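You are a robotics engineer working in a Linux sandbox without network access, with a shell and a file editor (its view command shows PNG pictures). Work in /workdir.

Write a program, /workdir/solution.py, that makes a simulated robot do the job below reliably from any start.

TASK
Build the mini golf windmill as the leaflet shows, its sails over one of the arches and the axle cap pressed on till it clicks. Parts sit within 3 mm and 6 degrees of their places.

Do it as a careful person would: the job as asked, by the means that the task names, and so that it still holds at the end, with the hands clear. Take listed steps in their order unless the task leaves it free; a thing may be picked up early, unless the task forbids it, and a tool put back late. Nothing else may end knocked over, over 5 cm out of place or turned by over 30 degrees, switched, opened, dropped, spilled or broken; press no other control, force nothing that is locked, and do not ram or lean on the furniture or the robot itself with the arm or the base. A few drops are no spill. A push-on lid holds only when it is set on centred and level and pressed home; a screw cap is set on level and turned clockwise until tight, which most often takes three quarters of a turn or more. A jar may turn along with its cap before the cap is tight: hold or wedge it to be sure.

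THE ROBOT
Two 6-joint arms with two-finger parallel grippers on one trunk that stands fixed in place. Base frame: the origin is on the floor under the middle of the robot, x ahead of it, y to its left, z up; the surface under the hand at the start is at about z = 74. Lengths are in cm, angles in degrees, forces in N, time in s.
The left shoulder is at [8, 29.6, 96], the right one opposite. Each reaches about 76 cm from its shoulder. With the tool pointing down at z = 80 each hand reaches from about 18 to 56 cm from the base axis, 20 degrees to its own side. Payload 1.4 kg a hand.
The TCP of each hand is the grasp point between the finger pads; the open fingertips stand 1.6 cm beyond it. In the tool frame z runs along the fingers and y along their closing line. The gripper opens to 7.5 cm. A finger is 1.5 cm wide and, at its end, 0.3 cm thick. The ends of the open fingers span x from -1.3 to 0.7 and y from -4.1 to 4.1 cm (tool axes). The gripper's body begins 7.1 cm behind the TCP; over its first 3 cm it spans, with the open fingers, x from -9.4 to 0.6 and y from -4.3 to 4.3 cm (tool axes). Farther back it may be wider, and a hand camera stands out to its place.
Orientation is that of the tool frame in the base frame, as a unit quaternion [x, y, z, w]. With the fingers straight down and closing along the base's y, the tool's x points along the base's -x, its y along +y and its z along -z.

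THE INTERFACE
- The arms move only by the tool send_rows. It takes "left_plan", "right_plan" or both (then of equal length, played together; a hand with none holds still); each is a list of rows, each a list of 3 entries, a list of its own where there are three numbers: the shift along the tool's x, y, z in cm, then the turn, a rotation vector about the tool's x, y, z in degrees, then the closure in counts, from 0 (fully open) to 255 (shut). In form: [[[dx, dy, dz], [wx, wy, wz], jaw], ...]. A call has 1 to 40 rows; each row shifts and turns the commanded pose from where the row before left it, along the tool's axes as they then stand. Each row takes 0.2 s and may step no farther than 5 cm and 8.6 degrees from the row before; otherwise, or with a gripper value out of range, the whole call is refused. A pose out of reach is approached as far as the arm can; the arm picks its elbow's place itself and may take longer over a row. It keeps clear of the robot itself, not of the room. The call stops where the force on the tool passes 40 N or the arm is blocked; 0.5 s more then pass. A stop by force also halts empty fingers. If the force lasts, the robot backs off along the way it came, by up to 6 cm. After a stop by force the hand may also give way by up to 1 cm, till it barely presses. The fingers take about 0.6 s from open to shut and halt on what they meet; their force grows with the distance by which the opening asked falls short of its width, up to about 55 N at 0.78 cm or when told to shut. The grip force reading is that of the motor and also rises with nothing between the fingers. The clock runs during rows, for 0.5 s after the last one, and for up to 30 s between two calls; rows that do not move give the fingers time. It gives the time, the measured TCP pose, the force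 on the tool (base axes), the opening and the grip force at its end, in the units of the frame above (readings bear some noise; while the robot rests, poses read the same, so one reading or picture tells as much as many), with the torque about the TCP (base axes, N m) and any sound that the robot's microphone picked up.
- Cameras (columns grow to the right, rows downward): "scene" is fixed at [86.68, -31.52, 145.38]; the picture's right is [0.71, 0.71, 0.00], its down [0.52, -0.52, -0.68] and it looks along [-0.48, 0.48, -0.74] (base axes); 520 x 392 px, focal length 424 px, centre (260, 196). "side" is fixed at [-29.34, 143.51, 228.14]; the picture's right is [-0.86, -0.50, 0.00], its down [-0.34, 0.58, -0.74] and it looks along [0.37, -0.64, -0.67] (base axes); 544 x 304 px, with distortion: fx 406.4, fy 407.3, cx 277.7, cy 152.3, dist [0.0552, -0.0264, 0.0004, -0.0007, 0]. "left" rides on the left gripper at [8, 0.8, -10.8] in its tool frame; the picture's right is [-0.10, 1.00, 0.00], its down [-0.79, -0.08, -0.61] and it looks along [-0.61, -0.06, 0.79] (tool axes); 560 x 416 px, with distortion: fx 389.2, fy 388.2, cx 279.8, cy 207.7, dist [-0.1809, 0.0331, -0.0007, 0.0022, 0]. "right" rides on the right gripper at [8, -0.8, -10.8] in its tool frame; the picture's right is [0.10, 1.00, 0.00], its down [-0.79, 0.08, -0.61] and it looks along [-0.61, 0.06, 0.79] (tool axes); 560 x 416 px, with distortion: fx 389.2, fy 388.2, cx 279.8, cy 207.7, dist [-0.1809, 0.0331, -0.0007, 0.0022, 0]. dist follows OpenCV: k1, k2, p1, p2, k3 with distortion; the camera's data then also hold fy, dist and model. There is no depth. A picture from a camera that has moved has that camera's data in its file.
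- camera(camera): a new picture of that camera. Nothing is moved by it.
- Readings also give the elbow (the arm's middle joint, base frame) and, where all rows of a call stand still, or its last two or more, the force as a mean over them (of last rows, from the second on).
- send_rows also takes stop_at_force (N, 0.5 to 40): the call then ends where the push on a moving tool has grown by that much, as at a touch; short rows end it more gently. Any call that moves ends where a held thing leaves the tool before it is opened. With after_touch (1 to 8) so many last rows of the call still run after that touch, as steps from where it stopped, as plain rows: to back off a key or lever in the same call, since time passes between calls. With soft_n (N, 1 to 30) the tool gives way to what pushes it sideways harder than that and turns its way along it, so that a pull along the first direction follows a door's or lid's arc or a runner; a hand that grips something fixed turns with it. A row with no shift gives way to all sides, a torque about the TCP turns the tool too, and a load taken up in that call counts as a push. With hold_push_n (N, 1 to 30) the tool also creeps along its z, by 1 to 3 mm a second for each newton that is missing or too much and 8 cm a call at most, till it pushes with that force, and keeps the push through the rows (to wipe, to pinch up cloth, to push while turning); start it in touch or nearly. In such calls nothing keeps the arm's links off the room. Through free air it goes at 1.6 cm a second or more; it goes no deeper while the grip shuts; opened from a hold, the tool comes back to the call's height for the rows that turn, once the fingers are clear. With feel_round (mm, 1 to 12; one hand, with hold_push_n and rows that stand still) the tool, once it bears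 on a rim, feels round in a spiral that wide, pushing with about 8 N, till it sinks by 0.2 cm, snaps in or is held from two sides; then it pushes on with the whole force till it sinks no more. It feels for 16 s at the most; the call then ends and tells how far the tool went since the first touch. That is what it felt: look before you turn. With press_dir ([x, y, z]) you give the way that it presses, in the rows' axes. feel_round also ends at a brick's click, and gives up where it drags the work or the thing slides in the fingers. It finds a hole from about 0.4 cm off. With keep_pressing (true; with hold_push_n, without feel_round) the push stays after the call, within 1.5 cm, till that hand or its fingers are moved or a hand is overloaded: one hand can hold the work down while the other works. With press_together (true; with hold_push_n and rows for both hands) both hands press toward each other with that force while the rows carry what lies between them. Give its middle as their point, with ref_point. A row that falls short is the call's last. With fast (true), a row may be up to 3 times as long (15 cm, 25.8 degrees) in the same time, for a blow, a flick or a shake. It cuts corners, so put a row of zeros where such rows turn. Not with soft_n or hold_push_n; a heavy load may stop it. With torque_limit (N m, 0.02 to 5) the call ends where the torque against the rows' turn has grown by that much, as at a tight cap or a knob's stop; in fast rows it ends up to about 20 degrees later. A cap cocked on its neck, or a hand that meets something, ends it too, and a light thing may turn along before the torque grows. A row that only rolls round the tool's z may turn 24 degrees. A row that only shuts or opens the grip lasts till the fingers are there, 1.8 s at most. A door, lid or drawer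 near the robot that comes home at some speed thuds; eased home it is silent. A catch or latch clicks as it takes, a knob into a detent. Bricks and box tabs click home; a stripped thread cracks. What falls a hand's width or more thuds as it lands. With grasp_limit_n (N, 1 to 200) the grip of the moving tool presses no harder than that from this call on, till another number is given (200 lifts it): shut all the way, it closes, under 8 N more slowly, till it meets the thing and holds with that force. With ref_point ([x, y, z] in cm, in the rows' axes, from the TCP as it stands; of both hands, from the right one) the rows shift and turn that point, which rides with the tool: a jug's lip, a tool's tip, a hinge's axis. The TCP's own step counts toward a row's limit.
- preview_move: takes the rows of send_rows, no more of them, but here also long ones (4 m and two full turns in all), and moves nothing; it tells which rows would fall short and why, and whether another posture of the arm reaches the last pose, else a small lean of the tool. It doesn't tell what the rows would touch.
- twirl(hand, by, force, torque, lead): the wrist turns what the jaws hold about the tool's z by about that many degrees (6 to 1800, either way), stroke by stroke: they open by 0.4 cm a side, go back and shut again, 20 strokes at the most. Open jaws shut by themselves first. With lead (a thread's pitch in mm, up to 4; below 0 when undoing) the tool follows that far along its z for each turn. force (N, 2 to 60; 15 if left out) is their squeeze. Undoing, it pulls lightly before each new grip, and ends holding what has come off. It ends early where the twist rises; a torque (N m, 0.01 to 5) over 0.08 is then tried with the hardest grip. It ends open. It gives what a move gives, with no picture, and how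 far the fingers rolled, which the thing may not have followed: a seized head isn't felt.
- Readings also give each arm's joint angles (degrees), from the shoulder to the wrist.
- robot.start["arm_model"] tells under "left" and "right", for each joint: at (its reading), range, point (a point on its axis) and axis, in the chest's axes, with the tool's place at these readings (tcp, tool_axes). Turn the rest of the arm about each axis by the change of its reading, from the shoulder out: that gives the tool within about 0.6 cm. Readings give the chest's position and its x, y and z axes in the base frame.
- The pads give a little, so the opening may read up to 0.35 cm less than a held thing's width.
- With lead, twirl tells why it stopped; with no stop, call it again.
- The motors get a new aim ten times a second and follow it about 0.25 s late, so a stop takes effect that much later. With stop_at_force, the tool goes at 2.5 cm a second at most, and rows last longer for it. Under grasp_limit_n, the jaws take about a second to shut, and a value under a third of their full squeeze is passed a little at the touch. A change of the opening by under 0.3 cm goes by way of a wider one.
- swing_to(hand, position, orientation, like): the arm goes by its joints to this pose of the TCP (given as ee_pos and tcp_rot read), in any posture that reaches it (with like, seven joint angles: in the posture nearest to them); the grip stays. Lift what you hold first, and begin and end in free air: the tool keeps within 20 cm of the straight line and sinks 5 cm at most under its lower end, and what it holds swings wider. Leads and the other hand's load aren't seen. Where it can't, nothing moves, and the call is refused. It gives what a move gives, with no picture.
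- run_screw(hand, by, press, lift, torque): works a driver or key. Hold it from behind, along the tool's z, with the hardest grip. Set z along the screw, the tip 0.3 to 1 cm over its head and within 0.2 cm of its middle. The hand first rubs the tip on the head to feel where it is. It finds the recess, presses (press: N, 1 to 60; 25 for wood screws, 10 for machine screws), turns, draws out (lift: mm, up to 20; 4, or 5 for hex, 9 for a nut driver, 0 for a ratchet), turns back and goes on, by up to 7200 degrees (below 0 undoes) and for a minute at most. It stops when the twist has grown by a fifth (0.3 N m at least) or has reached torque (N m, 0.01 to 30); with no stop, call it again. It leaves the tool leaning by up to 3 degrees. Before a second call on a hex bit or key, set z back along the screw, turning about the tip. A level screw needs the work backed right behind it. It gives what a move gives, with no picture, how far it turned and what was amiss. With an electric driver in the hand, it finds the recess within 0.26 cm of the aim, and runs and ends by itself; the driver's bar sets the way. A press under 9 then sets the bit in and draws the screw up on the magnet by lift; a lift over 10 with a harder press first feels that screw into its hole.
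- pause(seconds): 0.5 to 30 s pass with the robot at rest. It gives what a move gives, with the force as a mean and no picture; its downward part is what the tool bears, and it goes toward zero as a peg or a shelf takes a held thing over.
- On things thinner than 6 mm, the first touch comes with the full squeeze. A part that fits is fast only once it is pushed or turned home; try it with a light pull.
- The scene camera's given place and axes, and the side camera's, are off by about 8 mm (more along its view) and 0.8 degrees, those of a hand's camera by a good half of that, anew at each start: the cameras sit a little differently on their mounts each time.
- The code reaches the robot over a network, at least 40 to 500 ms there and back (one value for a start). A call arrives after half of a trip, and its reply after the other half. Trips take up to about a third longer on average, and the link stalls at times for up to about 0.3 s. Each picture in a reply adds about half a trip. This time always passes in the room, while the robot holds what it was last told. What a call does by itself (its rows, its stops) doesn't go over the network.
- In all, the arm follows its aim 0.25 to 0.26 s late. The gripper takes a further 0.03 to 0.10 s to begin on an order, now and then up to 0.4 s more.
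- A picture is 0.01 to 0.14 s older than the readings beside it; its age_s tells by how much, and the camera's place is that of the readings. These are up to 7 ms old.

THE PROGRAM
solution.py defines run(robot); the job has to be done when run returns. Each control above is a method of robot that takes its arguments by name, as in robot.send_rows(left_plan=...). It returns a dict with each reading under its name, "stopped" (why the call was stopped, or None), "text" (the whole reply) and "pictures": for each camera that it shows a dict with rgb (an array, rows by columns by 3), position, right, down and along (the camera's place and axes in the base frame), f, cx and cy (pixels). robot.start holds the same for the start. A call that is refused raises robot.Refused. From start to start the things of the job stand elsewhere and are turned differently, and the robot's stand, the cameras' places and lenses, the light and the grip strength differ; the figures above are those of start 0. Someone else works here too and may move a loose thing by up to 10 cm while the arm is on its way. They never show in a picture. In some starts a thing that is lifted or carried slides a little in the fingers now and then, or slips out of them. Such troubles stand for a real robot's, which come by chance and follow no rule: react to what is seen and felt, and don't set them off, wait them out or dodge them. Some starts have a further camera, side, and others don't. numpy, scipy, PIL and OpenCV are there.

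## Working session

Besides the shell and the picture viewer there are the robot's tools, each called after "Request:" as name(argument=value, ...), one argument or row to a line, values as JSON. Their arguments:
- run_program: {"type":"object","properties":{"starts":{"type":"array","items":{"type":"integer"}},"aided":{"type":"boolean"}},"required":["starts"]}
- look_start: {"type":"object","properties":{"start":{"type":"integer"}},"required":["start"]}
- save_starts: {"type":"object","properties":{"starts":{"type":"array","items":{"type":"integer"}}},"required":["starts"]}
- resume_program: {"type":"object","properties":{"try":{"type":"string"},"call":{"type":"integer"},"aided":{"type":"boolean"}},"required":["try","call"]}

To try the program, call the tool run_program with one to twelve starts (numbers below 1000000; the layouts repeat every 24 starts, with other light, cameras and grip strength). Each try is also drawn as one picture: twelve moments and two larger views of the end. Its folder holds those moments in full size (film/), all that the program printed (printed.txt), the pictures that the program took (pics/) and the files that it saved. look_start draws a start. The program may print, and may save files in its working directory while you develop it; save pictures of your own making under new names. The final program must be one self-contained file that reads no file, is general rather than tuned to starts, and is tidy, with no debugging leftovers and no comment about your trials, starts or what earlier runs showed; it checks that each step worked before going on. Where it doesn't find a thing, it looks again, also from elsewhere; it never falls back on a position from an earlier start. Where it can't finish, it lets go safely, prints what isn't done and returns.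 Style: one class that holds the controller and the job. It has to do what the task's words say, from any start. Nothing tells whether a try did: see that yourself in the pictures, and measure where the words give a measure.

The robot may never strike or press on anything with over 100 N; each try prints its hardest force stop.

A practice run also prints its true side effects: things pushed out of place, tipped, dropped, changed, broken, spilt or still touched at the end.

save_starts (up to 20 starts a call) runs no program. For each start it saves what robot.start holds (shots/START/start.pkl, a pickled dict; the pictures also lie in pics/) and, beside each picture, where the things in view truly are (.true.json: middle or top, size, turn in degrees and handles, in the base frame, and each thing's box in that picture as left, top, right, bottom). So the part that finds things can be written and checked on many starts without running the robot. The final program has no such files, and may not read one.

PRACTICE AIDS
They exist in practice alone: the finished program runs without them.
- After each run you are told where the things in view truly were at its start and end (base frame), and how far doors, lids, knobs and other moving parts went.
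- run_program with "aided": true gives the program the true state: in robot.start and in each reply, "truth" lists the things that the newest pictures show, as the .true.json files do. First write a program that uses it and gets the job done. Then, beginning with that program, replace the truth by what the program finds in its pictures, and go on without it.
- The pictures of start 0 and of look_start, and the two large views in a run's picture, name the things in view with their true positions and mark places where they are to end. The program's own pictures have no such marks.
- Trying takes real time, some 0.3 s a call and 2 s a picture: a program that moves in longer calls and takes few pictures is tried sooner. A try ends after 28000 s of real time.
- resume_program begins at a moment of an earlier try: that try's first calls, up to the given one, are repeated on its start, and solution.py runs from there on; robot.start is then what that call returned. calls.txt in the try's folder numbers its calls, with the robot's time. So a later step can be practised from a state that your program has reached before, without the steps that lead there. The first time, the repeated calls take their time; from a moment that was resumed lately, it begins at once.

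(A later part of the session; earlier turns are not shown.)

```bash
cd /workdir && sed -n 250,282p src/i_job.py; cat m5.py; cat m7.py; cat build.py; cat lg.sh seg.sh
```

```text
    def watch(self, arm, part, stray):
        """Sets the other hand's camera where it sees from the side how the part goes in, or from
        somewhat elsewhere if it is to `stray`."""
        (goal, way), other = self.goal_of(part), self.other(arm)
        tool = shifted(goal, -way * part.short) @ inv(arm.grip)
        target = apply(goal, part.tip) - way * min(part.gates[0] + 1, 6)
        side = unit(np.cross(way, apply(tool, arm.mount[:3, 3]) - target))
        side = unit(side + 0.6 * stray * unit(across(self.rng.normal(size=3), side)))
        posture = np.where(np.isfinite(joints_for(arm, tool)).all(), joints_for(arm, tool), arm.q)
        self.open(other)
        self.travel(other, self.viewpoint(other, target, lambda back: 3 * (1 - abs(back @ side)),
                                          avoid=arm_hulls(arm, posture, arm.width)))
        self.log("observer", other.name, unit((other.tool @ other.mount)[:3, 3] - target), "side", side)  #dbg
        self.save(part.name + " again" * bool(stray))  #dbg
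        self.measure(arm, part)

    def measure(self, arm, part, with_seat=True):
        """Measures the held part and its seat with both hands' cameras."""
        grip, support = arm.grip, self.bodies[part.on]
        for doubt in (1, 4):
            part.cov = doubt ** 2 * spread([0.35, 0.15 / doubt, 0.35], [1, 2, 1], arm.tool)
            yielding = with_seat and (support.kind == "head" or doubt > 1)
            sway = doubt * spread([0.3, 0.1, 0.1], [0.4, 0.8, 1]) if yielding else spread(0.06, 0.2)
            support.cov = support.cov + sway
            self.look(*self.arms, seek=[part] + [support] * yielding)
            self.log("measure", part.name, "%.2f/%d %.2f/%d" % (part.share, part.expected, support.share, support.expected), dg(gap(part.T @ pose(part.tip), self.goal_of(part)[0] @ pose(part.tip))), "slid", dg(gap(arm.grip, grip)), "on", support.T[:3, 3], self.tru(part))  #dbg
            if min(part.share, support.share if with_seat else 1) > (0.7 if doubt == 1 else 0.55):
                return
            arm.grip = grip
        raise Trouble(f"the {part.name} or its seat isn't seen where it should be")

    def advance(self, arm, part, depth, aside=0.0, **pace):
def main(b):
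    if RESUME: WindmillBuilder.survey = lambda self: None
    if STOP: b.parts = b.parts[:STOP]
    b.build()
    print("t", b.reply["t"], "cpu %.0f" % (_tm.process_time() - _L.t0))
STOP = 0
def main(b):
    part=b.bodies["first arched wall"];arm=b.holder(part);b.choose_end(arm,part);b.measure(arm,part)
    b.thread(arm,part,7.5)
    print(part.short,b.misfit(part))
    def state(): return dg(gap(part.T@pose(part.tip),b.goal_of(part)[0]@pose(part.tip)))
    for bias in ([.35,0],[0,0],[-.2,0],[.35,.15],[.35,-.15],[-.4,0]):
        aside=np.array([*bias,0.]);b.advance(arm,part,6.8,aside,within=.06,step=.15)
        row=[]
        for depth in np.arange(6.55,4.2,-.25):
            goal,way=b.goal_of(part);tip=apply(arm.grip,part.tip)
            J=jacobian(arm,tip);miss=gap(shifted(goal,aside-way*depth)@inv(arm.grip)@pose(tip),arm.tool@pose(tip))
            for k in range(4):
                J=jacobian(arm,tip);miss=gap(shifted(goal,aside-way*depth)@inv(arm.grip)@pose(tip),arm.tool@pose(tip))
                lag=J@(arm.command-arm.motors)
                if miss[:3]@way<.08 or lag[:3]@way>.6: break
                b.send(arm,np.array([arm.command+np.linalg.solve(J,np.r_[way*.2+limited(.4*across(miss[:3],way),.1),0,0,0])]))
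            s=state();row.append("%.2f:%d,%d,%d,%d"%(s[2],s[0]*100,s[1]*100,s[3]*10,lag[:3]@way*100))
            if lag[:3]@way>.6: row.append("JAM");break
        print(bias,*row)
        b.measure(arm,part);print('   ',_L.n,state(),*[b.tru(p).split('true [')[-1] for p in b.parts[:3]])
        b.advance(arm,part,6.8,aside)
STOP=0
import sys,glob
src=''.join(open(f).read() for f in sorted(glob.glob('/workdir/src/*.py')))
if sys.argv[1]=='final': src=''.join(l for l in src.splitlines(True) if not l.rstrip().endswith('#dbg'))
else:
    src+=open('dbg.py').read()+open(sys.argv[1]).read()
    if len(sys.argv)>2: src+='\nRESUME=%r\n'%('/workdir/'+sys.argv[2])
    if len(sys.argv)>3: src+='STOP=%s\n'%sys.argv[3]
compile(src,'solution.py','exec');open('solution.py','w').write(src)
#!/bin/bash
# lg.sh RUN from to pattern
awk -v a=$2 -v b=$3 '$2>=a && $2<=b' $(ls -d /workdir/runs/$1 | tail -1)/log.txt | grep -E "${4:-.}" | sed -E 's/^. +([0-9]+) +[0-9]+ +/\1 /; s/ +/ /g; s/\[ /[/g; s/ \]/]/g; s/(^|[^0-9])0\.([0-9])/\1.\2/g' | cut -c1-${5:-190}
#!/bin/bash
# seg.sh RUN 'from state' 'to state' regex [width]
f=$(ls -d /workdir/runs/$1 | tail -1)/log.txt
a=$(grep "STATE $2 call" $f | head -1 | awk '{print $2}'); b=$(grep "STATE $3 call" $f | tail -1 | awk '{print $2}')
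/workdir/lg.sh "$1" ${a:-0} ${b:-9999} "$4" ${5:-170}
```

```bash
cd /workdir && cat src/h_class.py
```

```text
# ---------------------------------------------------------------- the job

Trouble = RuntimeError


class WindmillBuilder:
    """Controls both arms and carries out the leaflet's steps."""

    def __init__(self, robot):
        self.robot = robot
        self.rng = np.random.default_rng(0)
        self.arms = {name: make_arm(robot.start, name) for name in ("left", "right")}
        self.fixed = {name: None for name in robot.start["pictures"] if name not in self.arms}
        self.casts, self.stand_margin, self.clicked, self.setbacks = {}, 0.0, False, 0
        self.bodies = {body.name: body for body in make_kit()}
        self.stand, self.board, self.base, *self.parts = self.bodies.values()
        self.read(robot.start)

    # ------------------------------------------------------------ moving

    def other(self, arm):
        return self.arms["left" if arm.name == "right" else "right"]

    def read(self, reply):
        self.reply = reply
        for sound in re.findall(r"snap|click|pop", reply.get("heard") or ""):
            self.clicked = sound != "pop" and self.bodies["sails"].done
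        for arm in self.arms.values():
            R = Rotation.from_quat(reply[arm.name + "_tcp_rot"]).as_matrix()
            set_motors(arm, solve(arm, inv(arm.chest) @ pose(reply[arm.name + "_ee_pos"], R)))
            arm.width, arm.force = reply[arm.name + "_width"], np.array(reply[arm.name + "_wrist_force"])

    @staticmethod
    def rows(arm, commands):
        """Rows of tool steps for these commands, rounded as the robot rounds them, and their sum."""
        aim, rows = arm.aim, []
        for T in frames(arm, commands)[:, 6]:
            step = inv(aim) @ T
            shift, spin = step[:3, 3].round(2), np.degrees(rotvec(step)).round(2)
            rows.append([shift.tolist(), spin.tolist(), arm.jaw])
            aim = aim @ pose(shift, rot(np.radians(spin)))
        return rows, aim

    def send(self, *plans, **options):
        """Sends each arm, in pairs of arm and commands, through its commands for the motors."""
        for start in range(0, len(plans[1]), 40):
            for arm, commands in zip(plans[::2], plans[1::2]):
                low, high = arm.limits + [[DEGREE], [-DEGREE]]
                chunk = np.clip(commands[start:start + 40], np.maximum(low, [-9, -9, 18 * DEGREE, -9, -9, -9]), high)
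                options[arm.name + "_plan"], aim = self.rows(arm, chunk)
                arm.in_step, arm.aim, arm.command = False, aim, chunk[-1]
            self.read(self.robot.send_rows(**options))
            self.log("send", arm.name, len(chunk), "lag", (arm.command - arm.motors) / DEGREE, "F", arm.force, "w", arm.width, self.reply["stopped"], lvl=2)  #dbg
            if self.reply["stopped"]:
                raise Trouble(f"a move was stopped: {self.reply['stopped']}")
            for arm in plans[::2]:
                arm.in_step = True

    def follow(self, arm, commands):
        """Sends commands that nothing should resist, and checks that the arm has got there."""
        self.send(arm, commands)
        miss = gap(arm.aim, frames(arm, arm.motors)[6])
        if norm(miss[:3]) > 1.5 or norm(miss[3:]) > 4 * DEGREE:
            self.get_in_step(arm)
            raise Trouble(f"the {arm.name} arm fell short")

    def get_in_step(self, arm):
        """Gives the arm a command in absolute terms, from which later rows are counted."""
        arm.command, arm.aim = arm.motors, frames(arm, arm.motors)[6]
        T = arm.chest @ arm.aim
        self.read(self.robot.swing_to(hand=arm.name, position=T[:3, 3].tolist(),
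                                      orientation=Rotation.from_matrix(T[:3, :3]).as_quat().tolist()))
        arm.in_step = True

    def glide(self, arm, goal, speed=4.0):
        """Moves the tool along a straight line, at so many cm a second."""
        d = gap(goal, arm.tool)
        count = int(max(norm(d[:3]) / (0.2 * speed), norm(d[3:]) / (3 * DEGREE))) + 1
        path = joints_for(arm, nudge(arm.tool, np.linspace(0, d, count + 1)[1:]))
        if not np.isfinite(path).all():
            raise Trouble("the straight way is out of reach")
        lag = np.clip(arm.command - arm.motors, -DEGREE, DEGREE)
        self.follow(arm, motors_for(arm, path)[0] + lag)

    def creep(self, arm, goal, point, way, step=0.3, within=np.inf, steer=0.6):
        """Moves a point of the tool to its goal in short steps along `way`, and steers it onto its
        line with the three large joints, which stick least. It ends `within` so much of that line.
        False if the way was barred."""
        goal, arm.way_out = goal @ pose(point), -way
        for _ in range(40):
            miss = gap(goal, arm.tool @ pose(point))
            ahead, aside = miss[:3] @ way, across(miss[:3], way)
            J = jacobian(arm, point)
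            lag = J @ (arm.command - arm.motors)
            self.log("  creep", dg(miss), "lag", dg(lag), arm.force, lvl=2)  #dbg
            if lag[:3] @ way > 1.1 or (lag[:3] @ way > 0.4 and -arm.force @ way > 7):
                return False
            if ahead < 0.07 and norm(aside) < within:
                break
            within += 0.005 * (ahead < 0.07)
            stride = np.clip(ahead if within > 1 else 0.6 * ahead, -0.1 * (ahead < -0.1), max(step, 0.25 * ahead))
            spin = limited(lag[3:] + 0.4 * miss[3:], 1.5 * DEGREE) - lag[3:]
            spin *= ahead > 0.5 and norm(miss[3:]) > 0.4 * DEGREE
            sideways = across(lag[:3], way)
            sideways = limited(sideways + limited(steer * aside, 0.15 + 0.1 * ahead), DEGREE * norm(J[:3, 1])) - sideways
            spin += limited(J[3:, :3] @ np.linalg.solve(J[:3, :3], sideways), 2.5 * DEGREE * norm(sideways))
            change = np.linalg.solve(J, np.r_[way * stride + sideways, spin])
            self.send(arm, np.linspace(arm.command, arm.command + change, 2 + int(stride / 0.5))[1:])
        return True

    def grip(self, arm, width, **options):
        arm.jaw = int(np.clip(255 * (1 - width / OPENING), 0, 255))
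        self.send(arm, np.array([arm.command] * 2), **options)

    def open(self, arm, width=OPENING):
        """Sets the empty fingers to this width, where they have room for it."""
        self.back_off(arm)
        if abs(arm.width - min(width, OPENING)) > 0.15:
            self.grip(arm, width)

    # ------------------------------------------------------------ planning moves

    def surroundings(self):
        """The table, the leaflet's easel and the robot's stand."""
        return [box((-99, 99), (-99, 99), (-50, 0)),
                box((0, 30), (-25, 25), (-20, 32)) @ inv(pose(17 * X, turn(Y, 28.8))),
                hulls_of(self.stand)[0] - [0, 0, 0, self.stand_margin]]

    def obstacles(self, *without):
        """The surroundings and every thing whose place is known."""
        without += tuple(arm.held for arm in self.arms.values())
        return self.surroundings() + [h for body in self.bodies.values()
                                      if body.T is not None and body not in without for h in hulls_of(body)]

    @staticmethod
    def clutter():
        """The table beyond the board's ends, where other things may lie."""
        heap = np.array([[x, y, z] for x in (-15, 35) for y, z in ((29, 0), (29, 2), (35, 8), (70, 8))])
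        return [hull(heap), hull(heap * [1, -1, 1])]

    def load(self, arm):
        points = apply(arm.grip, arm.held.shape.points) if arm.held else np.zeros((0, 3))
        return points[::len(points) // 120 + 1]

    def route(self, arm, goal, margin):
        """Postures between which the arm can go to the goal in straight lines of its joints, with
        this margin on its way. None if there are none."""
        other = self.other(arm)
        hulls = self.obstacles() + self.clutter() + arm_hulls(other, other.q, other.width)

        def room(q):
            return clearance(arm, q, arm.width, hulls, self.load(arm))[0]

        nodes = ends = np.array([arm.q, goal])
        room_at_ends = room(ends)

        @functools.cache
        def clear(i, k):
            line = np.linspace(nodes[i], nodes[k], int(norm(nodes[k] - nodes[i]) / (2 * DEGREE)) + 3)
            need = (room_at_ends - 0.1 + 5 * norm(line[:, None] - ends, axis=2)).min(1).clip(None, margin)
            return all((room(line[some]) > need[some]).all() for some in (slice(1, None, 5), slice(None)))

        if clear(0, 1):
            return ends
        middles = tool_at(arm, arm.q + self.rng.uniform(-0.3, 1.3, (300, 1)).clip(0, 1) * (goal - arm.q))
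        sizes = self.rng.uniform(0.3, 1.1, (300, 1))
        vias = joints_for(arm, shifted(middles, sizes * self.rng.normal([-3, 0, 9], [7, 8, 6], (300, 3))))
        vias = vias + sizes ** 3 * self.rng.normal(0, [0, 0, 0, 0.3, 0.3, 0.3], vias.shape)
        vias = vias[strain(arm, vias) < 0.7 + strain(arm, ends).clip(None, 1).max()]
        nodes = np.vstack([ends, vias[room(vias) > margin + 0.4][:100]])
        lengths = (norm((nodes[:, None] - nodes) * [2, 2, 2, 1, 1, 0.5], axis=2) + 0.3)
        for _ in range(400):
            before, path = dijkstra(lengths, indices=0, return_predecessors=True)[1], [1]
            while path[0] > 0:
                path.insert(0, before[path[0]])
            if path[0] < 0:
                break
            blocked = next((edge for edge in zip(path, path[1:]) if not clear(*sorted(edge))), None)
            if not blocked:
                return nodes[path]
            lengths[blocked] = lengths[blocked[::-1]] = np.inf
        return None

    @staticmethod
    def paced(arm, stops):
        """Commands for the motors that lead through these postures, slowing down at each."""
        path = []
        for a, b in zip(stops, stops[1:]):
            poses = tool_at(arm, np.linspace(a, b, 11))
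            steps = inv(poses[:-1]) @ poses[1:]
            count = 3 + int(10 * max(norm(steps[:, :3, 3], axis=1).max() / 3.2,
                                     norm(rotvec(steps), axis=1).max() / (6 * DEGREE)))
            pace = np.minimum(3, 1 + np.minimum(np.arange(count), np.arange(count)[::-1])).cumsum()
            path += list(a + np.outer(pace / pace[-1], b - a))
        return motors_for(arm, np.array(path))[0]

    def is_allowed(self, arm, commands):
        """Asks the robot whether the arm can follow these commands."""
        sketch = self.rows(arm, commands[::-(len(commands) // 40 + 1)][::-1])[0]
        preview = self.robot.preview_move(**{arm.name + "_plan": sketch})["text"]
        self.stand_margin += 0.3 * ("robot's body" in preview)
        if "every row is in reach" not in preview: self.log("PREVIEW", preview[:400])  #dbg
        return "every row is in reach" in preview

    def travel(self, arm, goal):
        """Goes to a posture through free air. An idle other arm makes way if need be."""
        if not np.isfinite(goal).all():
            raise Trouble(f"the {arm.name} arm's goal is out of reach")
        self.back_off(arm)
        for margin in (1.8, 1.8, 1.8, 1.2, 1.2, 1.2, 0.7, 0.7):
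            stops = self.route(arm, goal, margin)
            if stops is not None and self.is_allowed(arm, commands := self.paced(arm, stops)):
                self.log("travel", arm.name, margin, len(stops) - 1, len(commands), goal / DEGREE, tool_at(arm, goal)[:3, 3])  #dbg
                return self.follow(arm, commands)
            if not self.other(arm).held and goal is not arm.home:
                self.withdraw(self.other(arm))
        raise Trouble(f"the {arm.name} arm has no free way")

    def viewpoint(self, arm, target, prefer, distances=(26, 33), avoid=()):
        """A posture from which the hand's camera sees the target. `prefer` gives a cost for each
        direction from the target to the camera."""
        grid = np.meshgrid(np.arange(0, 360, 20), [10, 22, 35, 50, 65, 80], np.arange(-120, 121, 30), distances)
        azimuth, elevation, roll, away = (g.ravel() + self.rng.uniform(-2, 2, g.size) for g in grid)
        sight = turn(Z, azimuth) @ turn(Y, 90 + elevation) @ turn(Z, roll)
        R, back = sight @ turn(Y, 28), -sight[:, :, 2]
        q = joints_for(arm, pose(target + back * away[:, None] - R @ arm.mount[:3, 3], R))
        cost = strain(arm, q) + prefer(back) + 0.015 * away + 0.08 * np.nan_to_num(norm(q - arm.q, axis=1))
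        best = np.argsort(cost)[:min(600, np.isfinite(cost).sum())]
        if len(best):
            other = self.other(arm)
            hulls = self.obstacles() + arm_hulls(other, other.q, other.width) + list(avoid)
            room = clearance(arm, q[best], arm.width, hulls + self.clutter(), self.load(arm))[0]
            for i in best[room > 3]:
                if not screened(target + back[[i]] * 7, target + back[i] * away[i], hulls)[0]:
                    return q[i]
        raise Trouble(f"the {arm.name} hand has no place to look from")

    # ------------------------------------------------------------ looking

    def known(self):
        return [body for body in self.bodies.values() if not body.lost]

    def holder(self, part):
        return next((arm for arm in self.arms.values() if arm.held is part), None)

    def riders(self, body):
        """The fitted parts that move along with the body."""
        return [rider for part in self.parts if part.done and part.on == body.name
                for rider in [part] + self.riders(part)]

    def picture(self, name):
        view = make_view(name, self.robot.camera(camera=name)["pictures"][name], self.casts.get(name, 0))
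        arm = self.arms.get(name)
        if arm:
            view.T, terms = arm.tool @ arm.mount, camera_terms(arm)
            view.cov = terms @ arm.cov @ terms.T + spread(0.025, 0.09)
        elif self.fixed[name]:
            view.T, view.cov = self.fixed[name].T, self.fixed[name].cov + spread(0.03, 0.02)
        robot = [h for each in self.arms.values() for h in arm_hulls(each, each.q, each.width, loaded=False)]
        view.screens = [h @ view.T for h in robot + (hulls_of(self.stand) if arm else [])]
        return view

    def balance(self, view):
        """Takes the camera's colour cast from the board and the green of the base."""
        casts = []
        for colour, top, half in (("board", pose(Z * BOARD_TOP), [14, 26, 0]),
                                  ("green", self.base.T, [6, 9, 0])):
            points = apply(top, 0.01 * Z + self.rng.uniform(-1, 1, (300, 3)) * half)
            points = points[sees(view, points, self.known())]
            if len(points) > 40:
                tones = np.median(sample(view.tones, project(view, points)), 0)
                casts.append(tones - COLOURS[colour][:3])
        if len(casts) == 2:
            self.casts[view.name] = np.mean(casts, 0)
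            view.tones -= self.casts[view.name]

    def calibrate(self, arm, view):
        """Finds how the camera sits on its mount from the outline of the open fingers."""
        own = Record(**{**vars(view), "T": arm.mount, "cov": arm.cov[30:, 30:] + spread(0.04, 0.1),
                        "screens": []})
        before = own.cov
        fingers = Record(name="fingers", shape=finger_shape(arm.side, arm.width), T=pose(),
                         cov=spread(0.002, 0.01))
        fit([own], [fingers], seek=[own])
        self.log("mount", arm.name, round(own.share, 2), dg(gap(own.T, arm.told_mount)))  #dbg
        if own.share > 0.85:
            learn(arm, np.eye(36)[30:], before, gap(own.T, arm.mount), own.cov)
        return own.share > 0.85

    def look(self, *names, seek=(), again=False):
        """Takes pictures and fits the cameras, the mill and the held part to them. The things in
        `seek` are fitted too, and may be as far off as their covariances say."""
        self.read(self.robot.pause(seconds=0.5))
        views, bodies = [self.picture(name) for name in names], self.known()
        self.board.cov = spread(0.002, 0.005)
        moving = [body for body in bodies if body.done or body in seek or self.holder(body)]
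        for body in moving:
            body.riders = self.riders(body)
            body.cov = body.cov + spread(*PLAY.get(body.kind, (0.03, 0.3)), body.T)
        for thing in views + bodies:
            thing.prior = thing.T, thing.cov
        fit(views, bodies, seek=views + list(seek))
        for view in views: self.log("look", view.name, "%.2f of %d" % (view.share, view.expected), dg(gap(view.T, view.prior[0])), view=view)  #dbg
        self.log("   ", " ".join("%s %.2f/%d" % (b.name[:2] + b.kind[:4], b.share, b.expected) for b in bodies if b.expected > 3))  #dbg
        doubted = [view for view in views if view.name in self.arms and view.share < 0.8 and view.expected > 20]
        if doubted and not again:
            for view in doubted:
                loosen(self.arms[view.name])
            for body in bodies:
                body.T, body.cov = body.prior
            return self.look(*names, seek=seek, again=True)
        for body in bodies:
            if body not in moving or (body.share < 0.5 and body.expected > 5):
                body.T, body.cov = body.prior[0], AT_REST
        views = [view for view in views if view.share > 0.55 and view.expected > 20]
        for view in views:
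            self.adopt(view)
        for arm in self.arms.values():
            if arm.held:
                arm.grip = inv(arm.tool) @ arm.held.T
        sails = self.bodies["sails"]
        if views and sails in moving and not self.holder(sails) and sails.share < 0.7 and sails.expected > 60:
            self.recognise(sails, views, sails.T @ spins(48)[:12])  # they turn freely
        return views

    def adopt(self, view):
        """Takes over what a fitted view tells about its camera."""
        if view.name not in self.casts:
            self.balance(view)
        if view.name in self.fixed:
            self.fixed[view.name] = view
        else:
            arm, (T, cov) = self.arms[view.name], view.prior
            held, arm.held = arm.held, None
            learn(arm, camera_terms(arm), cov, gap(view.T, T), view.cov)
            arm.held = held

    def look_at(self, arm, target, direction=Z, distances=(33, 40)):
        self.open(arm)
        self.travel(arm, self.viewpoint(arm, target, lambda back: 3 * (1 - back @ unit(direction)), distances))
        return self.look(arm.name)

    def ground(self, xy):
        """The height of the table, or of the board, rack, base or deck over it, at each place."""
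        height = np.zeros(len(xy))
        for body in self.known():
            local = apply(inv(body.T), np.c_[xy, height])[:, :2]
            for solid in body.shape.solids[:{"board": None, "base": 1, "deck": 1}.get(body.kind, 0)]:
                inside = ((local > solid.outline.min(0)) & (local < solid.outline.max(0))).all(1)
                height[inside] = body.T[2, 3] + solid.high
        return height

    def try_pose(self, part, views, T, cov):
        """Fits a copy of the part to the views, from this pose on."""
        trial, others = make_body("trial", part.kind, T), [body for body in self.known() if body is not part]
        for _ in range(2):
            trial.cov = cov
            fit([Record(**vars(view)) for view in views], [trial], others, seek=[trial])
        sunk = -distance(apply(trial.T, trial.shape.points), self.surroundings()).min()
        trial.share *= trial.expected > 15 and sunk < 0.8
        return trial

    def recognise(self, part, views, hints):
        """Searches the views for the part near each of these poses."""
        tried = [self.try_pose(part, views, T, spread([0.3, 0.3, 0.6], 3, T)) for T in hints]
        self.log("hints", part.name, *["| %s %.2f/%d" % (t.T[:3, 3].round(1), t.share, t.expected) for t in tried])  #dbg
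        best = max(tried, key=lambda trial: trial.share, default=None)
        if best and best.share > 0.75:
            part.T, part.cov, part.share, part.lost = best.T, best.cov, best.share, False

    def detect(self, part, views, hints=(), middle=(0, 0), half=(24, 38)):
        """Searches the views for a lost part: at the hinted poses, then in each way that it can lie."""
        if not views:
            raise Trouble("the pictures don't show the work place")
        self.recognise(part, views, hints)
        others, points = self.known(), part.shape.points
        centre = (points.min(0) + points.max(0)) / 2
        size = norm(points - centre, axis=1).max()
        margin = np.clip(0.12 * size, 0.22, 0.55)
        xy = np.stack(np.meshgrid(*(m + np.arange(-h, h, 1.5 * margin) for m, h in zip(middle, half))), -1)
        xy = xy.reshape(-1, 2)
        for rest in part.rests:
            if not part.lost:
                break
            height = -((points - centre) @ rest[2]).min()
            spots = np.c_[xy, self.ground(xy) + height]
            free = distance(spots, self.obstacles(part)) > 0.5 * min(height, 1)
            seen = [free & sees(view, spots + 0.5 * height * Z, others) for view in views]
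            upright = abs(rest[2, 2]) > 0.9
            period = PERIOD.get(part.kind, 1) if upright else 360 / (1 + part.round)
            guesses = []
            for R in turn(Z, np.arange(-period / 2, period / 2, np.degrees(2 * margin / size))) @ rest:
                total, weight = np.zeros(len(xy)), np.full(len(xy), 0.15)
                for view, here in zip(views, seen):
                    sharpness = np.minimum(1, view.focal[0] / norm(spots[here] - view.T[:3, 3], axis=1) / 10)
                    total[here] += sharpness * resemblance(view, part.shape, R, spots[here] - R @ centre, margin)
                    weight[here] += sharpness
                scores = total / weight
                guesses += [(scores[i], pose(spots[i] - R @ centre, R)) for i in np.argsort(-scores)[:60]]
            guesses.sort(key=lambda guess: -guess[0])
            tried = []
            for score, T in guesses:
                if len(tried) < 5 and all(norm(apply(T, centre) - apply(t.T, centre)) > 1.5 for t in tried):
                    tried.append(self.try_pose(part, views, T, spread([margin, margin, 0.25], 7)))
                    tried[-1].score = score
                    if tried[-1].share > 0.9 and tried[-1].expected > 30:
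                        break
            self.log("detect", part.name, *["| %s %.2f %.2f/%d" % (t.T[:3, 3].round(1), t.score, t.share, t.expected) for t in tried])  #dbg
            best = max(tried, key=lambda trial: trial.share + trial.score)
            if best.share > 0.5 and best.score > 0.2:
                if best.share < 0.88:  # it may lean on something
                    tilts = np.c_[np.zeros((6, 3)), turn(Z, np.arange(6) * 60) @ X * min(0.45, 1.3 / size)]
                    leaning = shifted(nudge(best.T @ pose(centre), tilts), 0.3 * Z) @ pose(-centre)
                    tried = [self.try_pose(part, views, T, spread(margin, 7)) for T in leaning]
                    best = max(tried + [best], key=lambda trial: trial.share)
                    self.log("leaning", *["| %s %.2f/%d" % (t.T[:3, 3].round(1), t.share, t.expected) for t in tried])  #dbg
                if best.share > 0.8:
                    part.T, part.cov, part.lost = best.T, best.cov, False

    def find_board(self):
        """Lays the world frame on the board as a fixed camera sees it."""
        xy = np.array(list(itertools.product(np.arange(24, 62, 1.3), np.arange(-26, 26, 1.3))))
        spots, turns = np.c_[xy, np.full(len(xy), TABLE)], turn(Z, np.arange(-16, 17, 4))
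        views, trials = [self.picture(name) for name in self.fixed], []
        for view in views:
            scores = np.array([resemblance(view, SHAPES["board with base"], R, spots, 1.0) for R in turns])
            best = np.unravel_index(scores.argmax(), scores.shape)
            trial = make_body("board", "board with base", pose(spots[best[1]], turns[best[0]]))
            for _ in range(2):
                trial.cov = spread(1.2, [0.8, 0.8, 2.5])
                racked = [make_body(p.name, p.kind, trial.T @ p.T) for p in self.parts if p.T is not None]
                fit([Record(**{**vars(view), "cov": spread(0.01, 0.01)})], [trial], racked, seek=[trial])
            self.log("board", view.name, trial.T[:3, 3], rotvec(trial.T) / DEGREE, "%.2f %.2f/%d" % (scores.max(), trial.share, trial.expected))  #dbg
            trials.append(trial)
        best = max(trials, key=lambda trial: (trial.share - 0.5) * trial.expected)
        if best.share < 0.6 or best.expected < 40:
            return False
        world = inv(pose([*best.T[:2, 3], TABLE], rot(Z * rotvec(best.T))))
        for view in views:
            view.T, view.cov = world @ view.T, spread(1.3, 0.8)
            self.fixed[view.name] = view
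        self.stand.T, self.stand.cov = world, spread([1.5, 1.5, 0.1], [0.05, 0.05, 0.8])
        for arm in self.arms.values():
            arm.base = world @ arm.base
            set_motors(arm, arm.motors)
        return True

    def scan(self, lean=0.0):
        """Views of the whole work place from all cameras, the hands leaning by chance so much."""
        empty = [arm for arm in self.arms.values() if not arm.held]
        for arm in empty:
            self.withdraw(arm)
        views = self.look(*self.fixed, seek=[self.stand])
        for arm in empty:
            for target, direction in (([2, 10, 0], [-0.3, 0.1, 1]), ([-11, 4, 0], [0.1, 0.3, 1]),
                                      ([-8, 25, 0], [0, -0.1, 1]), ([9, 24, 0], [-0.6, 0.2, 1])):
                mirror, seen = np.array([1, arm.side, 1]), []
                with contextlib.suppress(Trouble):
                    seen = self.look_at(arm, target * mirror, direction * mirror + self.rng.normal(0, [lean, lean, 0]))
                if seen and arm.calibrations < 3:
                    arm.calibrations += self.calibrate(arm, seen[0])
                views += seen
            self.withdraw(arm)
        return views

    def survey(self):
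        """Finds the board, calibrates both hands on it and finds the loose parts."""
        if not self.find_board():
            raise Trouble("the work board was not found")
        views = self.scan()
        for name in ("sails", "deck", "tube", "cap", "spacer"):
            self.detect(self.bodies[name], views)

    @staticmethod
    def is_withdrawn(arm):
        return norm(arm.q - arm.home) < 8 * DEGREE

    def withdraw(self, arm):
        """Takes the hand up and to its own side."""
        if not self.is_withdrawn(arm):
            self.travel(arm, arm.home)
```

```bash
cd /workdir && cat src/g_parts.py src/d_kit.py; cat dbg.py
```

```text
# ---------------------------------------------------------------- the leaflet's steps

SQUEEZE = {"plain wall": 30, "arched wall": 30, "deck": 30, "tube": 8, "head": 12, "spacer": 12,
           "sails": 15, "cap": 20}  # N
AT_REST = spread(0.05, 0.4)  # how well the pose of an undisturbed thing is known
# How much a thing may shift (cm) and turn (degrees) unnoticed between two looks, in its own axes.
PLAY = {"base": ([0.03, 0.03, 0.003], [0.02, 0.02, 0.3]), "tube": (0.03, [0.3, 0.3, 0]),
        "head": (0.03, [0.3, 0.3, 0.8]), "sails": (0.05, [0.8, 0.8, 1.5])}
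PERIOD = {"base": 180, "deck": 180, "head": 360, "sails": 90}  # degrees till an upright thing looks the same
SEATING_FORCE = 6  # N
HAND_OVER = 4.0  # the cost of passing a part from hand to hand


def spins(count):
    return pose(R=turn(Z, np.arange(count) * 360 / count))


def pinches(point, closing, width, tilts, cost=0.0, floor=None, down=-Z):
    """Grasps of a point along the closing line, the fingers tilted about that line: the tool's
    pose in the part's frame, the width and a cost. With `floor`, the fingertips reach that level."""
    grasps = []
    for z, y in itertools.product(turn(closing, np.array(tilts)) @ down, (closing, -closing)):
        R = axes_of(np.cross(y, z), y, z)
        T = pose(point - R @ PAD, R)
        if floor is not None:
            T = shifted(T, -down * (floor + (apply(T, FINGER_TIP) @ down).max()))
        grasps.append((T, width, cost))
    return grasps


def backstops(side):
    """Poses of the shut fingers behind the head's back edge on this side, level with the axle."""
    tools = []
    for angle in (0, 10, 20):
        normal = turn(Z, side * angle) @ X
        point = np.array([2.5, side * 2.48, AXLE_Z]) + 0.68 * normal
        tools += pinches(point, normal, 0, np.arange(-100, 101, 10), 0.01 * abs(angle - 5))
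    return [(T @ pose(0.8 * Z), width, cost) for T, width, cost in tools if T[1, 2] * side < -0.75]


def make_body(name, kind, T=None, **fields):
    return Record(name=name, kind=kind, shape=SHAPES[kind], T=T, cov=AT_REST, share=0.0, expected=0.0,
                  riders=[], lost=T is None, **{"on": None, "done": False, **fields})


def make_part(name, kind, grasps, twins, rests, on, seat, gates, tip, rack=None):
    """A part that goes, along its own -z, to `seat` in the frame of the body `on`.

    `twins` are the turns that leave it the same, `rests` the ways it can lie loose, `gates` the
    distances from the seat at which it has to find an opening, `tip` the level of its leading end,
    and `rack` its place in the board's racks, if it has one.
    """
    fitting = [(T, width, cost + 0.6 * min(1, 1 + T[2, 2])) for T, width, cost in grasps
               if distance(apply(T, hand_cloud(width + 0.5)[0]), SHAPES[kind].hulls).min() > 0.05]
    poses, widths, costs = map(np.array, zip(*fitting))
    # An arched wall slides home by itself, so an arm at the end of its reach may let it go short of
    # its seat, and leaning toward the robot as far as the slots allow. A leaning wall would wedge in
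    # the slots' upper half, so it makes a detour and comes down beside them.
    early = [(1.2, 0, 0.7), (2.2, 3, 1.1), (2.7, 6.5, 1.6), (3.1, 10, 2.3)]
    releases = [(0, 0, 0)] + early * (kind == "arched wall")
    return make_body(name, kind, None if rack is None else pose(rack), grasps=poses, widths=widths,
                     costs=costs, twins=twins, round=len(twins) > 2, rests=rests, on=on, seat=seat,
                     ends=spins(24) if kind == "sails" else twins,
                     gates=gates, tip=Z * tip, origin=None, steady=False, short=0, slant=pose(), detour=0,
                     releases=[(short, pose(4 * Z, turn(Y, -lean)) @ pose(-4 * Z), (0.7 + 0.07 * lean) * (lean > 0), cost)
                               for short, lean, cost in releases])


def make_kit():
    """The robot's stand, the board, the base, and the parts in the leaflet's order."""
    all_round, steep = np.arange(-180, 180, 10), np.arange(-60, 61, 10)
    flips = pose(R=turn(X, np.array([0, 180])))
    either_end = (flips[:, None] @ spins(24)).reshape(-1, 4, 4)
    on_side, upside_down = turn(X, 90), turn(X, 180)
    head_rests = [*turn(X, np.array([0, 90, -90, 140.4, -140.4])), turn(Y, 90)]
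    plain = [grasp for x, z, cost in [(0, 6.2, 0), (1.8, 6.2, 0.1), (4, 6.4, 0.4), (3.6, 2.5, 0.3)]
             for grasp in pinches([x, 0, z], Y, 0.6, all_round, cost)]
    arched = [grasp for y, z, cost in [(0, 6.4, 0), (0, 6.9, 0.2), (2.2, 6.9, 0.3), (4.9, 6.7, 0.7)]
              for grasp in pinches([0, y, z], X, 0.6, np.arange(-111, 112, 3), cost)]
    arched += pinches([0, 4.5, 3], X, 0.6, all_round, 0.3)
    deck = [grasp for R in turn(Z, np.arange(0, 180, 15))
            for grasp in pinches([0, 0, 2], R @ Y, 3.78, steep, floor=0.85)]
    tube = [grasp for z in (1, 2.6) for grasp in pinches([0, 0, z], Y, 4.5, np.arange(0, 101, 10))]
    head = pinches([0, 0, 1.9], Y, 4.96, np.arange(-180, 180, 3))
    spacer = pinches([0, 0, 0], Y, 2.4, np.arange(0, 61, 10), floor=-0.5)
    sails = [grasp for R in turn(Z, np.array([47, 57]))  # the hand's camera looks between two sails
             for grasp in pinches([0, 0, 1], R @ Y, 2.8, np.arange(0, 41, 10), floor=0.8)]
    cap = pinches([0, 0, 1], Y, 2.8, np.arange(0, 41, 10), floor=0.3)
    # Grasps for parts that have fallen over.
    plain += pinches([0, 0, 8.45], X, 2.4, steep, 2, floor=-0.2, down=-Y)
    arched += [grasp for y in (-3.95, 3.95) for grasp in pinches([0, y, 2.2], Y, 2.9, steep, 2, floor=-0.2, down=X)]
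    head += [grasp for y, z in ((0, 3.5), (-1.5, 2), (1.5, 2)) for grasp in pinches([0, y, z], X, 5, all_round, 2)]
    sails += pinches([6.8, 0.8, 0.3], Y, 3.05, steep, 2, floor=-1, down=Z)
    cap += pinches([0, 0, 0.7], Y, 2.8, [55, 70, 90], 2.5) + pinches([0, 0, 0], Y, 2.8, [0, 15, 30], 2, floor=-0.9, down=Z)

    def on_axle(x):
        return pose([AXLE_ROOT - x, 0, AXLE_Z], turn(Y, -90))

    return [
        make_body("stand", "stand"),
        make_body("board", "board", pose()),
        make_body("base", "base", pose(BASE_ON_BOARD), rests=[EYE], round=False, origin=None, done=True),
        make_part("first plain wall", "plain wall", plain, spins(2), [on_side], "base",
                  pose(-Y * WALL_Y), [1.1], -1.1, rack=(8, 17, 2.2)),
        make_part("second plain wall", "plain wall", plain, spins(2), [on_side], "base",
                  pose(Y * WALL_Y), [1.1], -1.1, rack=(8, 23, 2.2)),
        make_part("first arched wall", "arched wall", arched, spins(2), [turn(Y, 90)], "base",
                  pose(X * ARCH_X), [7.5, 3.75], 0, rack=(-4.5, 20, 1)),
        make_part("second arched wall", "arched wall", arched, spins(2), [turn(Y, 90)], "base",
                  pose(-X * ARCH_X), [7.5, 3.75], 0, rack=(-10.5, 20, 1)),
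        make_part("deck", "deck", deck, spins(2), [EYE], "base",
                  pose(Z * WALL_HEIGHT), [1.2], 0),
        make_part("tube", "tube", tube, either_end, [EYE, on_side], "deck",
                  pose(Z * 5.1), [2.2], -4.5),
        make_part("head", "head", head, spins(1), head_rests, "tube",
                  pose(Z * 4.5), [2.0], -2.0, rack=(-7.5, 1.5, 3.1)),
        make_part("spacer", "spacer", spacer, either_end, [EYE, on_side], "head",
                  on_axle(0.8), [4.6], -0.8),
        make_part("sails", "sails", sails, spins(4), [EYE, upside_down], "head",
                  on_axle(1.6), [3.0], 0),
        make_part("cap", "cap", cap, spins(24), [EYE, on_side], "head",
                  on_axle(3.6), [1.0], 0),
    ]


# ---------------------------------------------------------------- the kit

TABLE = 74.0  # in the robot's base frame
BOARD_HALF, BOARD_TOP = np.array([15.0, 27.0]), 0.6
BASE_ON_BOARD = np.array([6.5, 0.0, 2.4])  # the middle of the base's top
WALL_HEIGHT, WALL_Y, ARCH_X = 7.5, 3.8, 3.2
AXLE_Z, AXLE_ROOT, AXLE_TIP = 2.0, -2.5, -7.1  # in the head's frame


def block(x, y, half_x, half_y, top):
    outline = mirrored([[half_x - 0.25, -half_y], [half_x, 0.25 - half_y], [half_x, half_y - 0.25],
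                        [half_x - 0.25, half_y]])
    return prism(outline + [x, y], BOARD_TOP, top, "z", "wood", smooth=True)


def ring(radius, bore, low, high, colour, inside="hole"):
    marks = [(circle(0, 0, bore, 16 if bore < 1 else 28), inside, end) for end in (-1, 1)]
    return prism(circle(0, 0, radius), low, high, "z", colour, marks=marks, smooth=True)


def base_plate(x, y, top):
    marks = [(rect(x, y + side * WALL_Y, 1.6, 0.33), "hole", 1) for side in (-1, 1)]
    marks.append((rect(x, y, 6.99, 0.15), "any", 1))
    return prism(rect(x, y, 7, 9.5), top - 1.8, top, "z", "green", "wood", marks)


def make_shapes():
    board = [prism(rect(0, 0, *BOARD_HALF), 0, BOARD_TOP, "z", "board"), block(8, 20, 5.5, 6, 2.2),
             block(-7.5, 20, 5.5, 6.2, 2.6), block(-7.5, 1.5, 2.8, 2.8, 3.1)]
    deck_marks = [(rect(0, y, 1.25, 0.37), "any", end) for y in (-WALL_Y, WALL_Y) for end in (-1, 1)]
    plain = mirrored([[1.35, -1.1], [1.55, -0.9], [1.55, 0], [4.8, 0], [4.8, 7.5], [3.75, 7.5],
                      [3.55, 7.3], [3.55, 3.75], [2.85, 3.75], [2.85, 7.3], [2.65, 7.5], [1.2, 7.5],
                      [1.2, 8.5], [1.0, 8.7]])
    bow = [[2.5 * np.sin(a), 3.2 + 2.5 * np.cos(a)] for a in np.radians([0.1, 30, 60, 90])]
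    arch = mirrored(bow + [[2.5, 0], [3.25, 0], [3.45, 0.2], [3.45, 3.78], [4.15, 3.78],
                           [4.15, 0.2], [4.35, 0], [5.4, 0], [5.4, 7.48]])
    blade = np.array([[0.8, -0.73], [8.25, -0.73], [8.25, 2.42], [3.4, 2.04], [0.8, 0.62]])
    blades = [prism(blade @ turn(Z, a)[:2, :2].T, 0, 0.6, "z", "white", "flute")
              for a in (0, 90, 180, 270)]
    gable = [[-2.48, 0], [2.48, 0], [2.48, 3.55], [0, 5.6], [-2.48, 3.55]]
    card = (-0.3, 0.3)
    return {
        "stand": make_shape([prism(rect(0, 0, 16.5, 43), 80, 86, "z", "finger")], 1.5,
                            [box((-16.5, 16.5), (-43, 43), (80, 86)), box((-4, 4), (-4, 4), (0, 156))]),
        "board": make_shape(board, 0.5),
        "board with base": make_shape(board + [base_plate(*BASE_ON_BOARD)], 0.5),
        "base": make_shape([base_plate(0, 0, 0)], 0.5),
        "plain wall": make_shape([prism(plain, *card, "y", "card", "flute")], 0.4,
                                 [box((-4.8, 4.8), card, (0, 7.5)), box((-1.2, 1.2), card, (7, 8.7)),
                                  box((-1.55, 1.55), card, (-1.1, 1))]),
        "arched wall": make_shape([prism(arch, *card, "x", "red", "flute")], 0.4,
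                                  [box(card, (-5.4, 5.4), (5, 7.5)), box(card, (2.5, 5.4), (0, 7)),
                                   box(card, (-5.4, -2.5), (0, 7))]),
        "deck": make_shape([prism(rect(0, 0, 5, 6), 0, 0.6, "z", "card", "flute", deck_marks),
                            prism(circle(0, 0, 1.89), 0.6, 2.4, "z", "cork", smooth=True, rims=(-1,)),
                            prism(circle(0, 0, 1.65), 2.75, 2.8, "z", "cork", smooth=True, rims=(1,))]),
        "tube": make_shape([ring(2.25, 1.93, -4.5, 4.5, "grey", "any")]),
        "head": make_shape([prism(gable, AXLE_ROOT, 2.5, "x", "red"),
                            prism(circle(0, AXLE_Z, 0.4, 12), AXLE_TIP + 0.1, AXLE_ROOT, "x", "wood",
                                  smooth=True),
                            prism(circle(0, 0, 1.89), -1.6, 0, "z", "cork", smooth=True, rims=()),
                            prism(circle(0, 0, 1.65), -2, -1.95, "z", "cork", smooth=True, rims=(-1,))],
                           0.3),
        "spacer": make_shape([ring(1.2, 0.43, -0.8, 0.8, "cork")], 0.25),
        "sails": make_shape(blades + [ring(1.4, 0.44, 0.6, 1.8, "blue"),
                                      prism(circle(0, 0, 1.1), 0, 0.6, "z", "white", smooth=True,
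                                            rims=())]),
        "cap": make_shape([prism(circle(0, 0, 1.4), 0, 1.3, "z", "yellow", smooth=True)], 0.25),
    }


SHAPES = make_shapes()



import pickle as _pk, time as _tm, os as _os, traceback as _tb
np.set_printoptions(precision=2, suppress=True, linewidth=200)
def dg(d): return np.r_[d[:3], np.degrees(d[3:])]
_L = Record(f=None, t0=_tm.process_time(), n=0, rec=[], truth={}, echo=0, views=[], O=None)
def _log(self, *a, lvl=1, view=None):
    s = " ".join(str(x) for x in a)
    if view is not None:
        _L.views.append((view.call, view.name, view.T, view.cov, np.array(view.screens, np.float32), {b.name: b.T for b in self.known()}, self.casts.get(view.name, 0)))
        s += " #%d" % view.call
    if _L.f: _L.f.write("%d %4d %5.0f %s\n" % (lvl, _L.n, _tm.process_time() - _L.t0, s)); _L.f.flush()
    if lvl <= _L.echo: print(s)
WindmillBuilder.log = _log
_picture = WindmillBuilder.picture
def _pic(self, name):
    v = _picture(self, name); v.call = _L.n; return v
WindmillBuilder.picture = _pic
class _Proxy:
    def __init__(s, r):
        s.r = r; s.start = r.start; s.Refused = r.Refused; _L.rec.append(("start", {}, r.start)); s.note(r.start)
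    def note(s, rep):
        for t in rep.get("truth", []):
            _L.truth.setdefault(t["name"], []).append((_L.n, t))
            if t["name"] == "windmill base" and _L.O is None: _L.O = np.array(t["centre"]) - [6.5, 0, 1.5]
    def __getattr__(s, k):
        def f(**kw):
            _L.n += 1
            try: rep = getattr(s.r, k)(**kw)
            except s.Refused as e:
                _L.rec.append((k, kw, str(e))); raise
            _L.rec.append((k, kw, rep)); s.note(rep)
            for line in rep.get("text", "").split("\n"):
                if k == "send_rows" and not line.startswith(("t:", "left_", "right_", "chest", "left joints", "right joints")): _log(None, "SOUND", line[:300], lvl=0)
            return rep
        return f
def _save(self, tag):
    st = {k: v for k, v in vars(self).items() if k not in ("robot", "views", "reply", "parts", "bodies", "board", "base", "fixed", "stand")}
    fx = {k: Record(T=v.T, cov=v.cov) for k, v in self.fixed.items()}
    _pk.dump((st, fx, {p.name: (p.T, p.cov, p.done, p.lost, getattr(p, 'origin', None)) for p in self.bodies.values()}, _L.O), open("state_%s.pkl" % tag.replace(" ", "_"), "wb"))
    self.log("STATE", tag, "call", _L.n, "t", self.reply["t"])
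def _restore(self, path):
    st, fx, ps, _L.O = _pk.load(open(path, "rb"))
    vars(self).update(st); self.fixed = fx
    self.bodies = {body.name: body for body in make_kit()}
    self.stand, self.board, self.base, *self.parts = self.bodies.values()
    for p in self.bodies.values(): p.T, p.cov, p.done, p.lost, p.origin = ps[p.name]
    for a in self.arms.values():
        if a.held: a.held = self.bodies[a.held.name]
WindmillBuilder.save = _save
def _tru(self, part):
    nm = {"base": "windmill base", "plain wall": "plain mill wall", "arched wall": "arched mill wall", "deck": "mill deck", "tube": "tower tube", "head": "mill head", "spacer": "cork spacer", "sails": "sail cross", "cap": "yellow axle cap"}[part.kind]
    L = [t for n, t in _L.truth.get(nm, []) if n == _L.truth[nm][-1][0]]
    if not L or part.T is None or _L.O is None: return ""
    P = part.shape.points; c = apply(part.T, (P.min(0) + P.max(0)) / 2)
    t = min(L, key=lambda t: norm(t["centre"] - _L.O - c))
    return "est-true %s true %s tilt %s yaw %s" % (c - (t["centre"] - _L.O), t["centre"] - _L.O, t["tilt"], t["yaw"])
WindmillBuilder.tru = _tru
def run(robot):
    _L.f = open("log.txt", "w"); _L.n = 0; _L.rec = []; _L.views = []; _L.truth = {}; _L.O = None; _L.t0 = _tm.process_time()
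    try:
        if RESUME:
            b = WindmillBuilder.__new__(WindmillBuilder); b.robot = _Proxy(robot); b.reply = robot.start; _restore(b, RESUME)
        else: b = WindmillBuilder(_Proxy(robot))
        main(b)
    except Exception:
        s = _tb.format_exc(); print(s[-1200:]); _L.f.write(s)
    finally:
        _pk.dump((_L.rec, _L.views), open("rec.pkl", "wb")); _L.f.close()
RESUME = None
```

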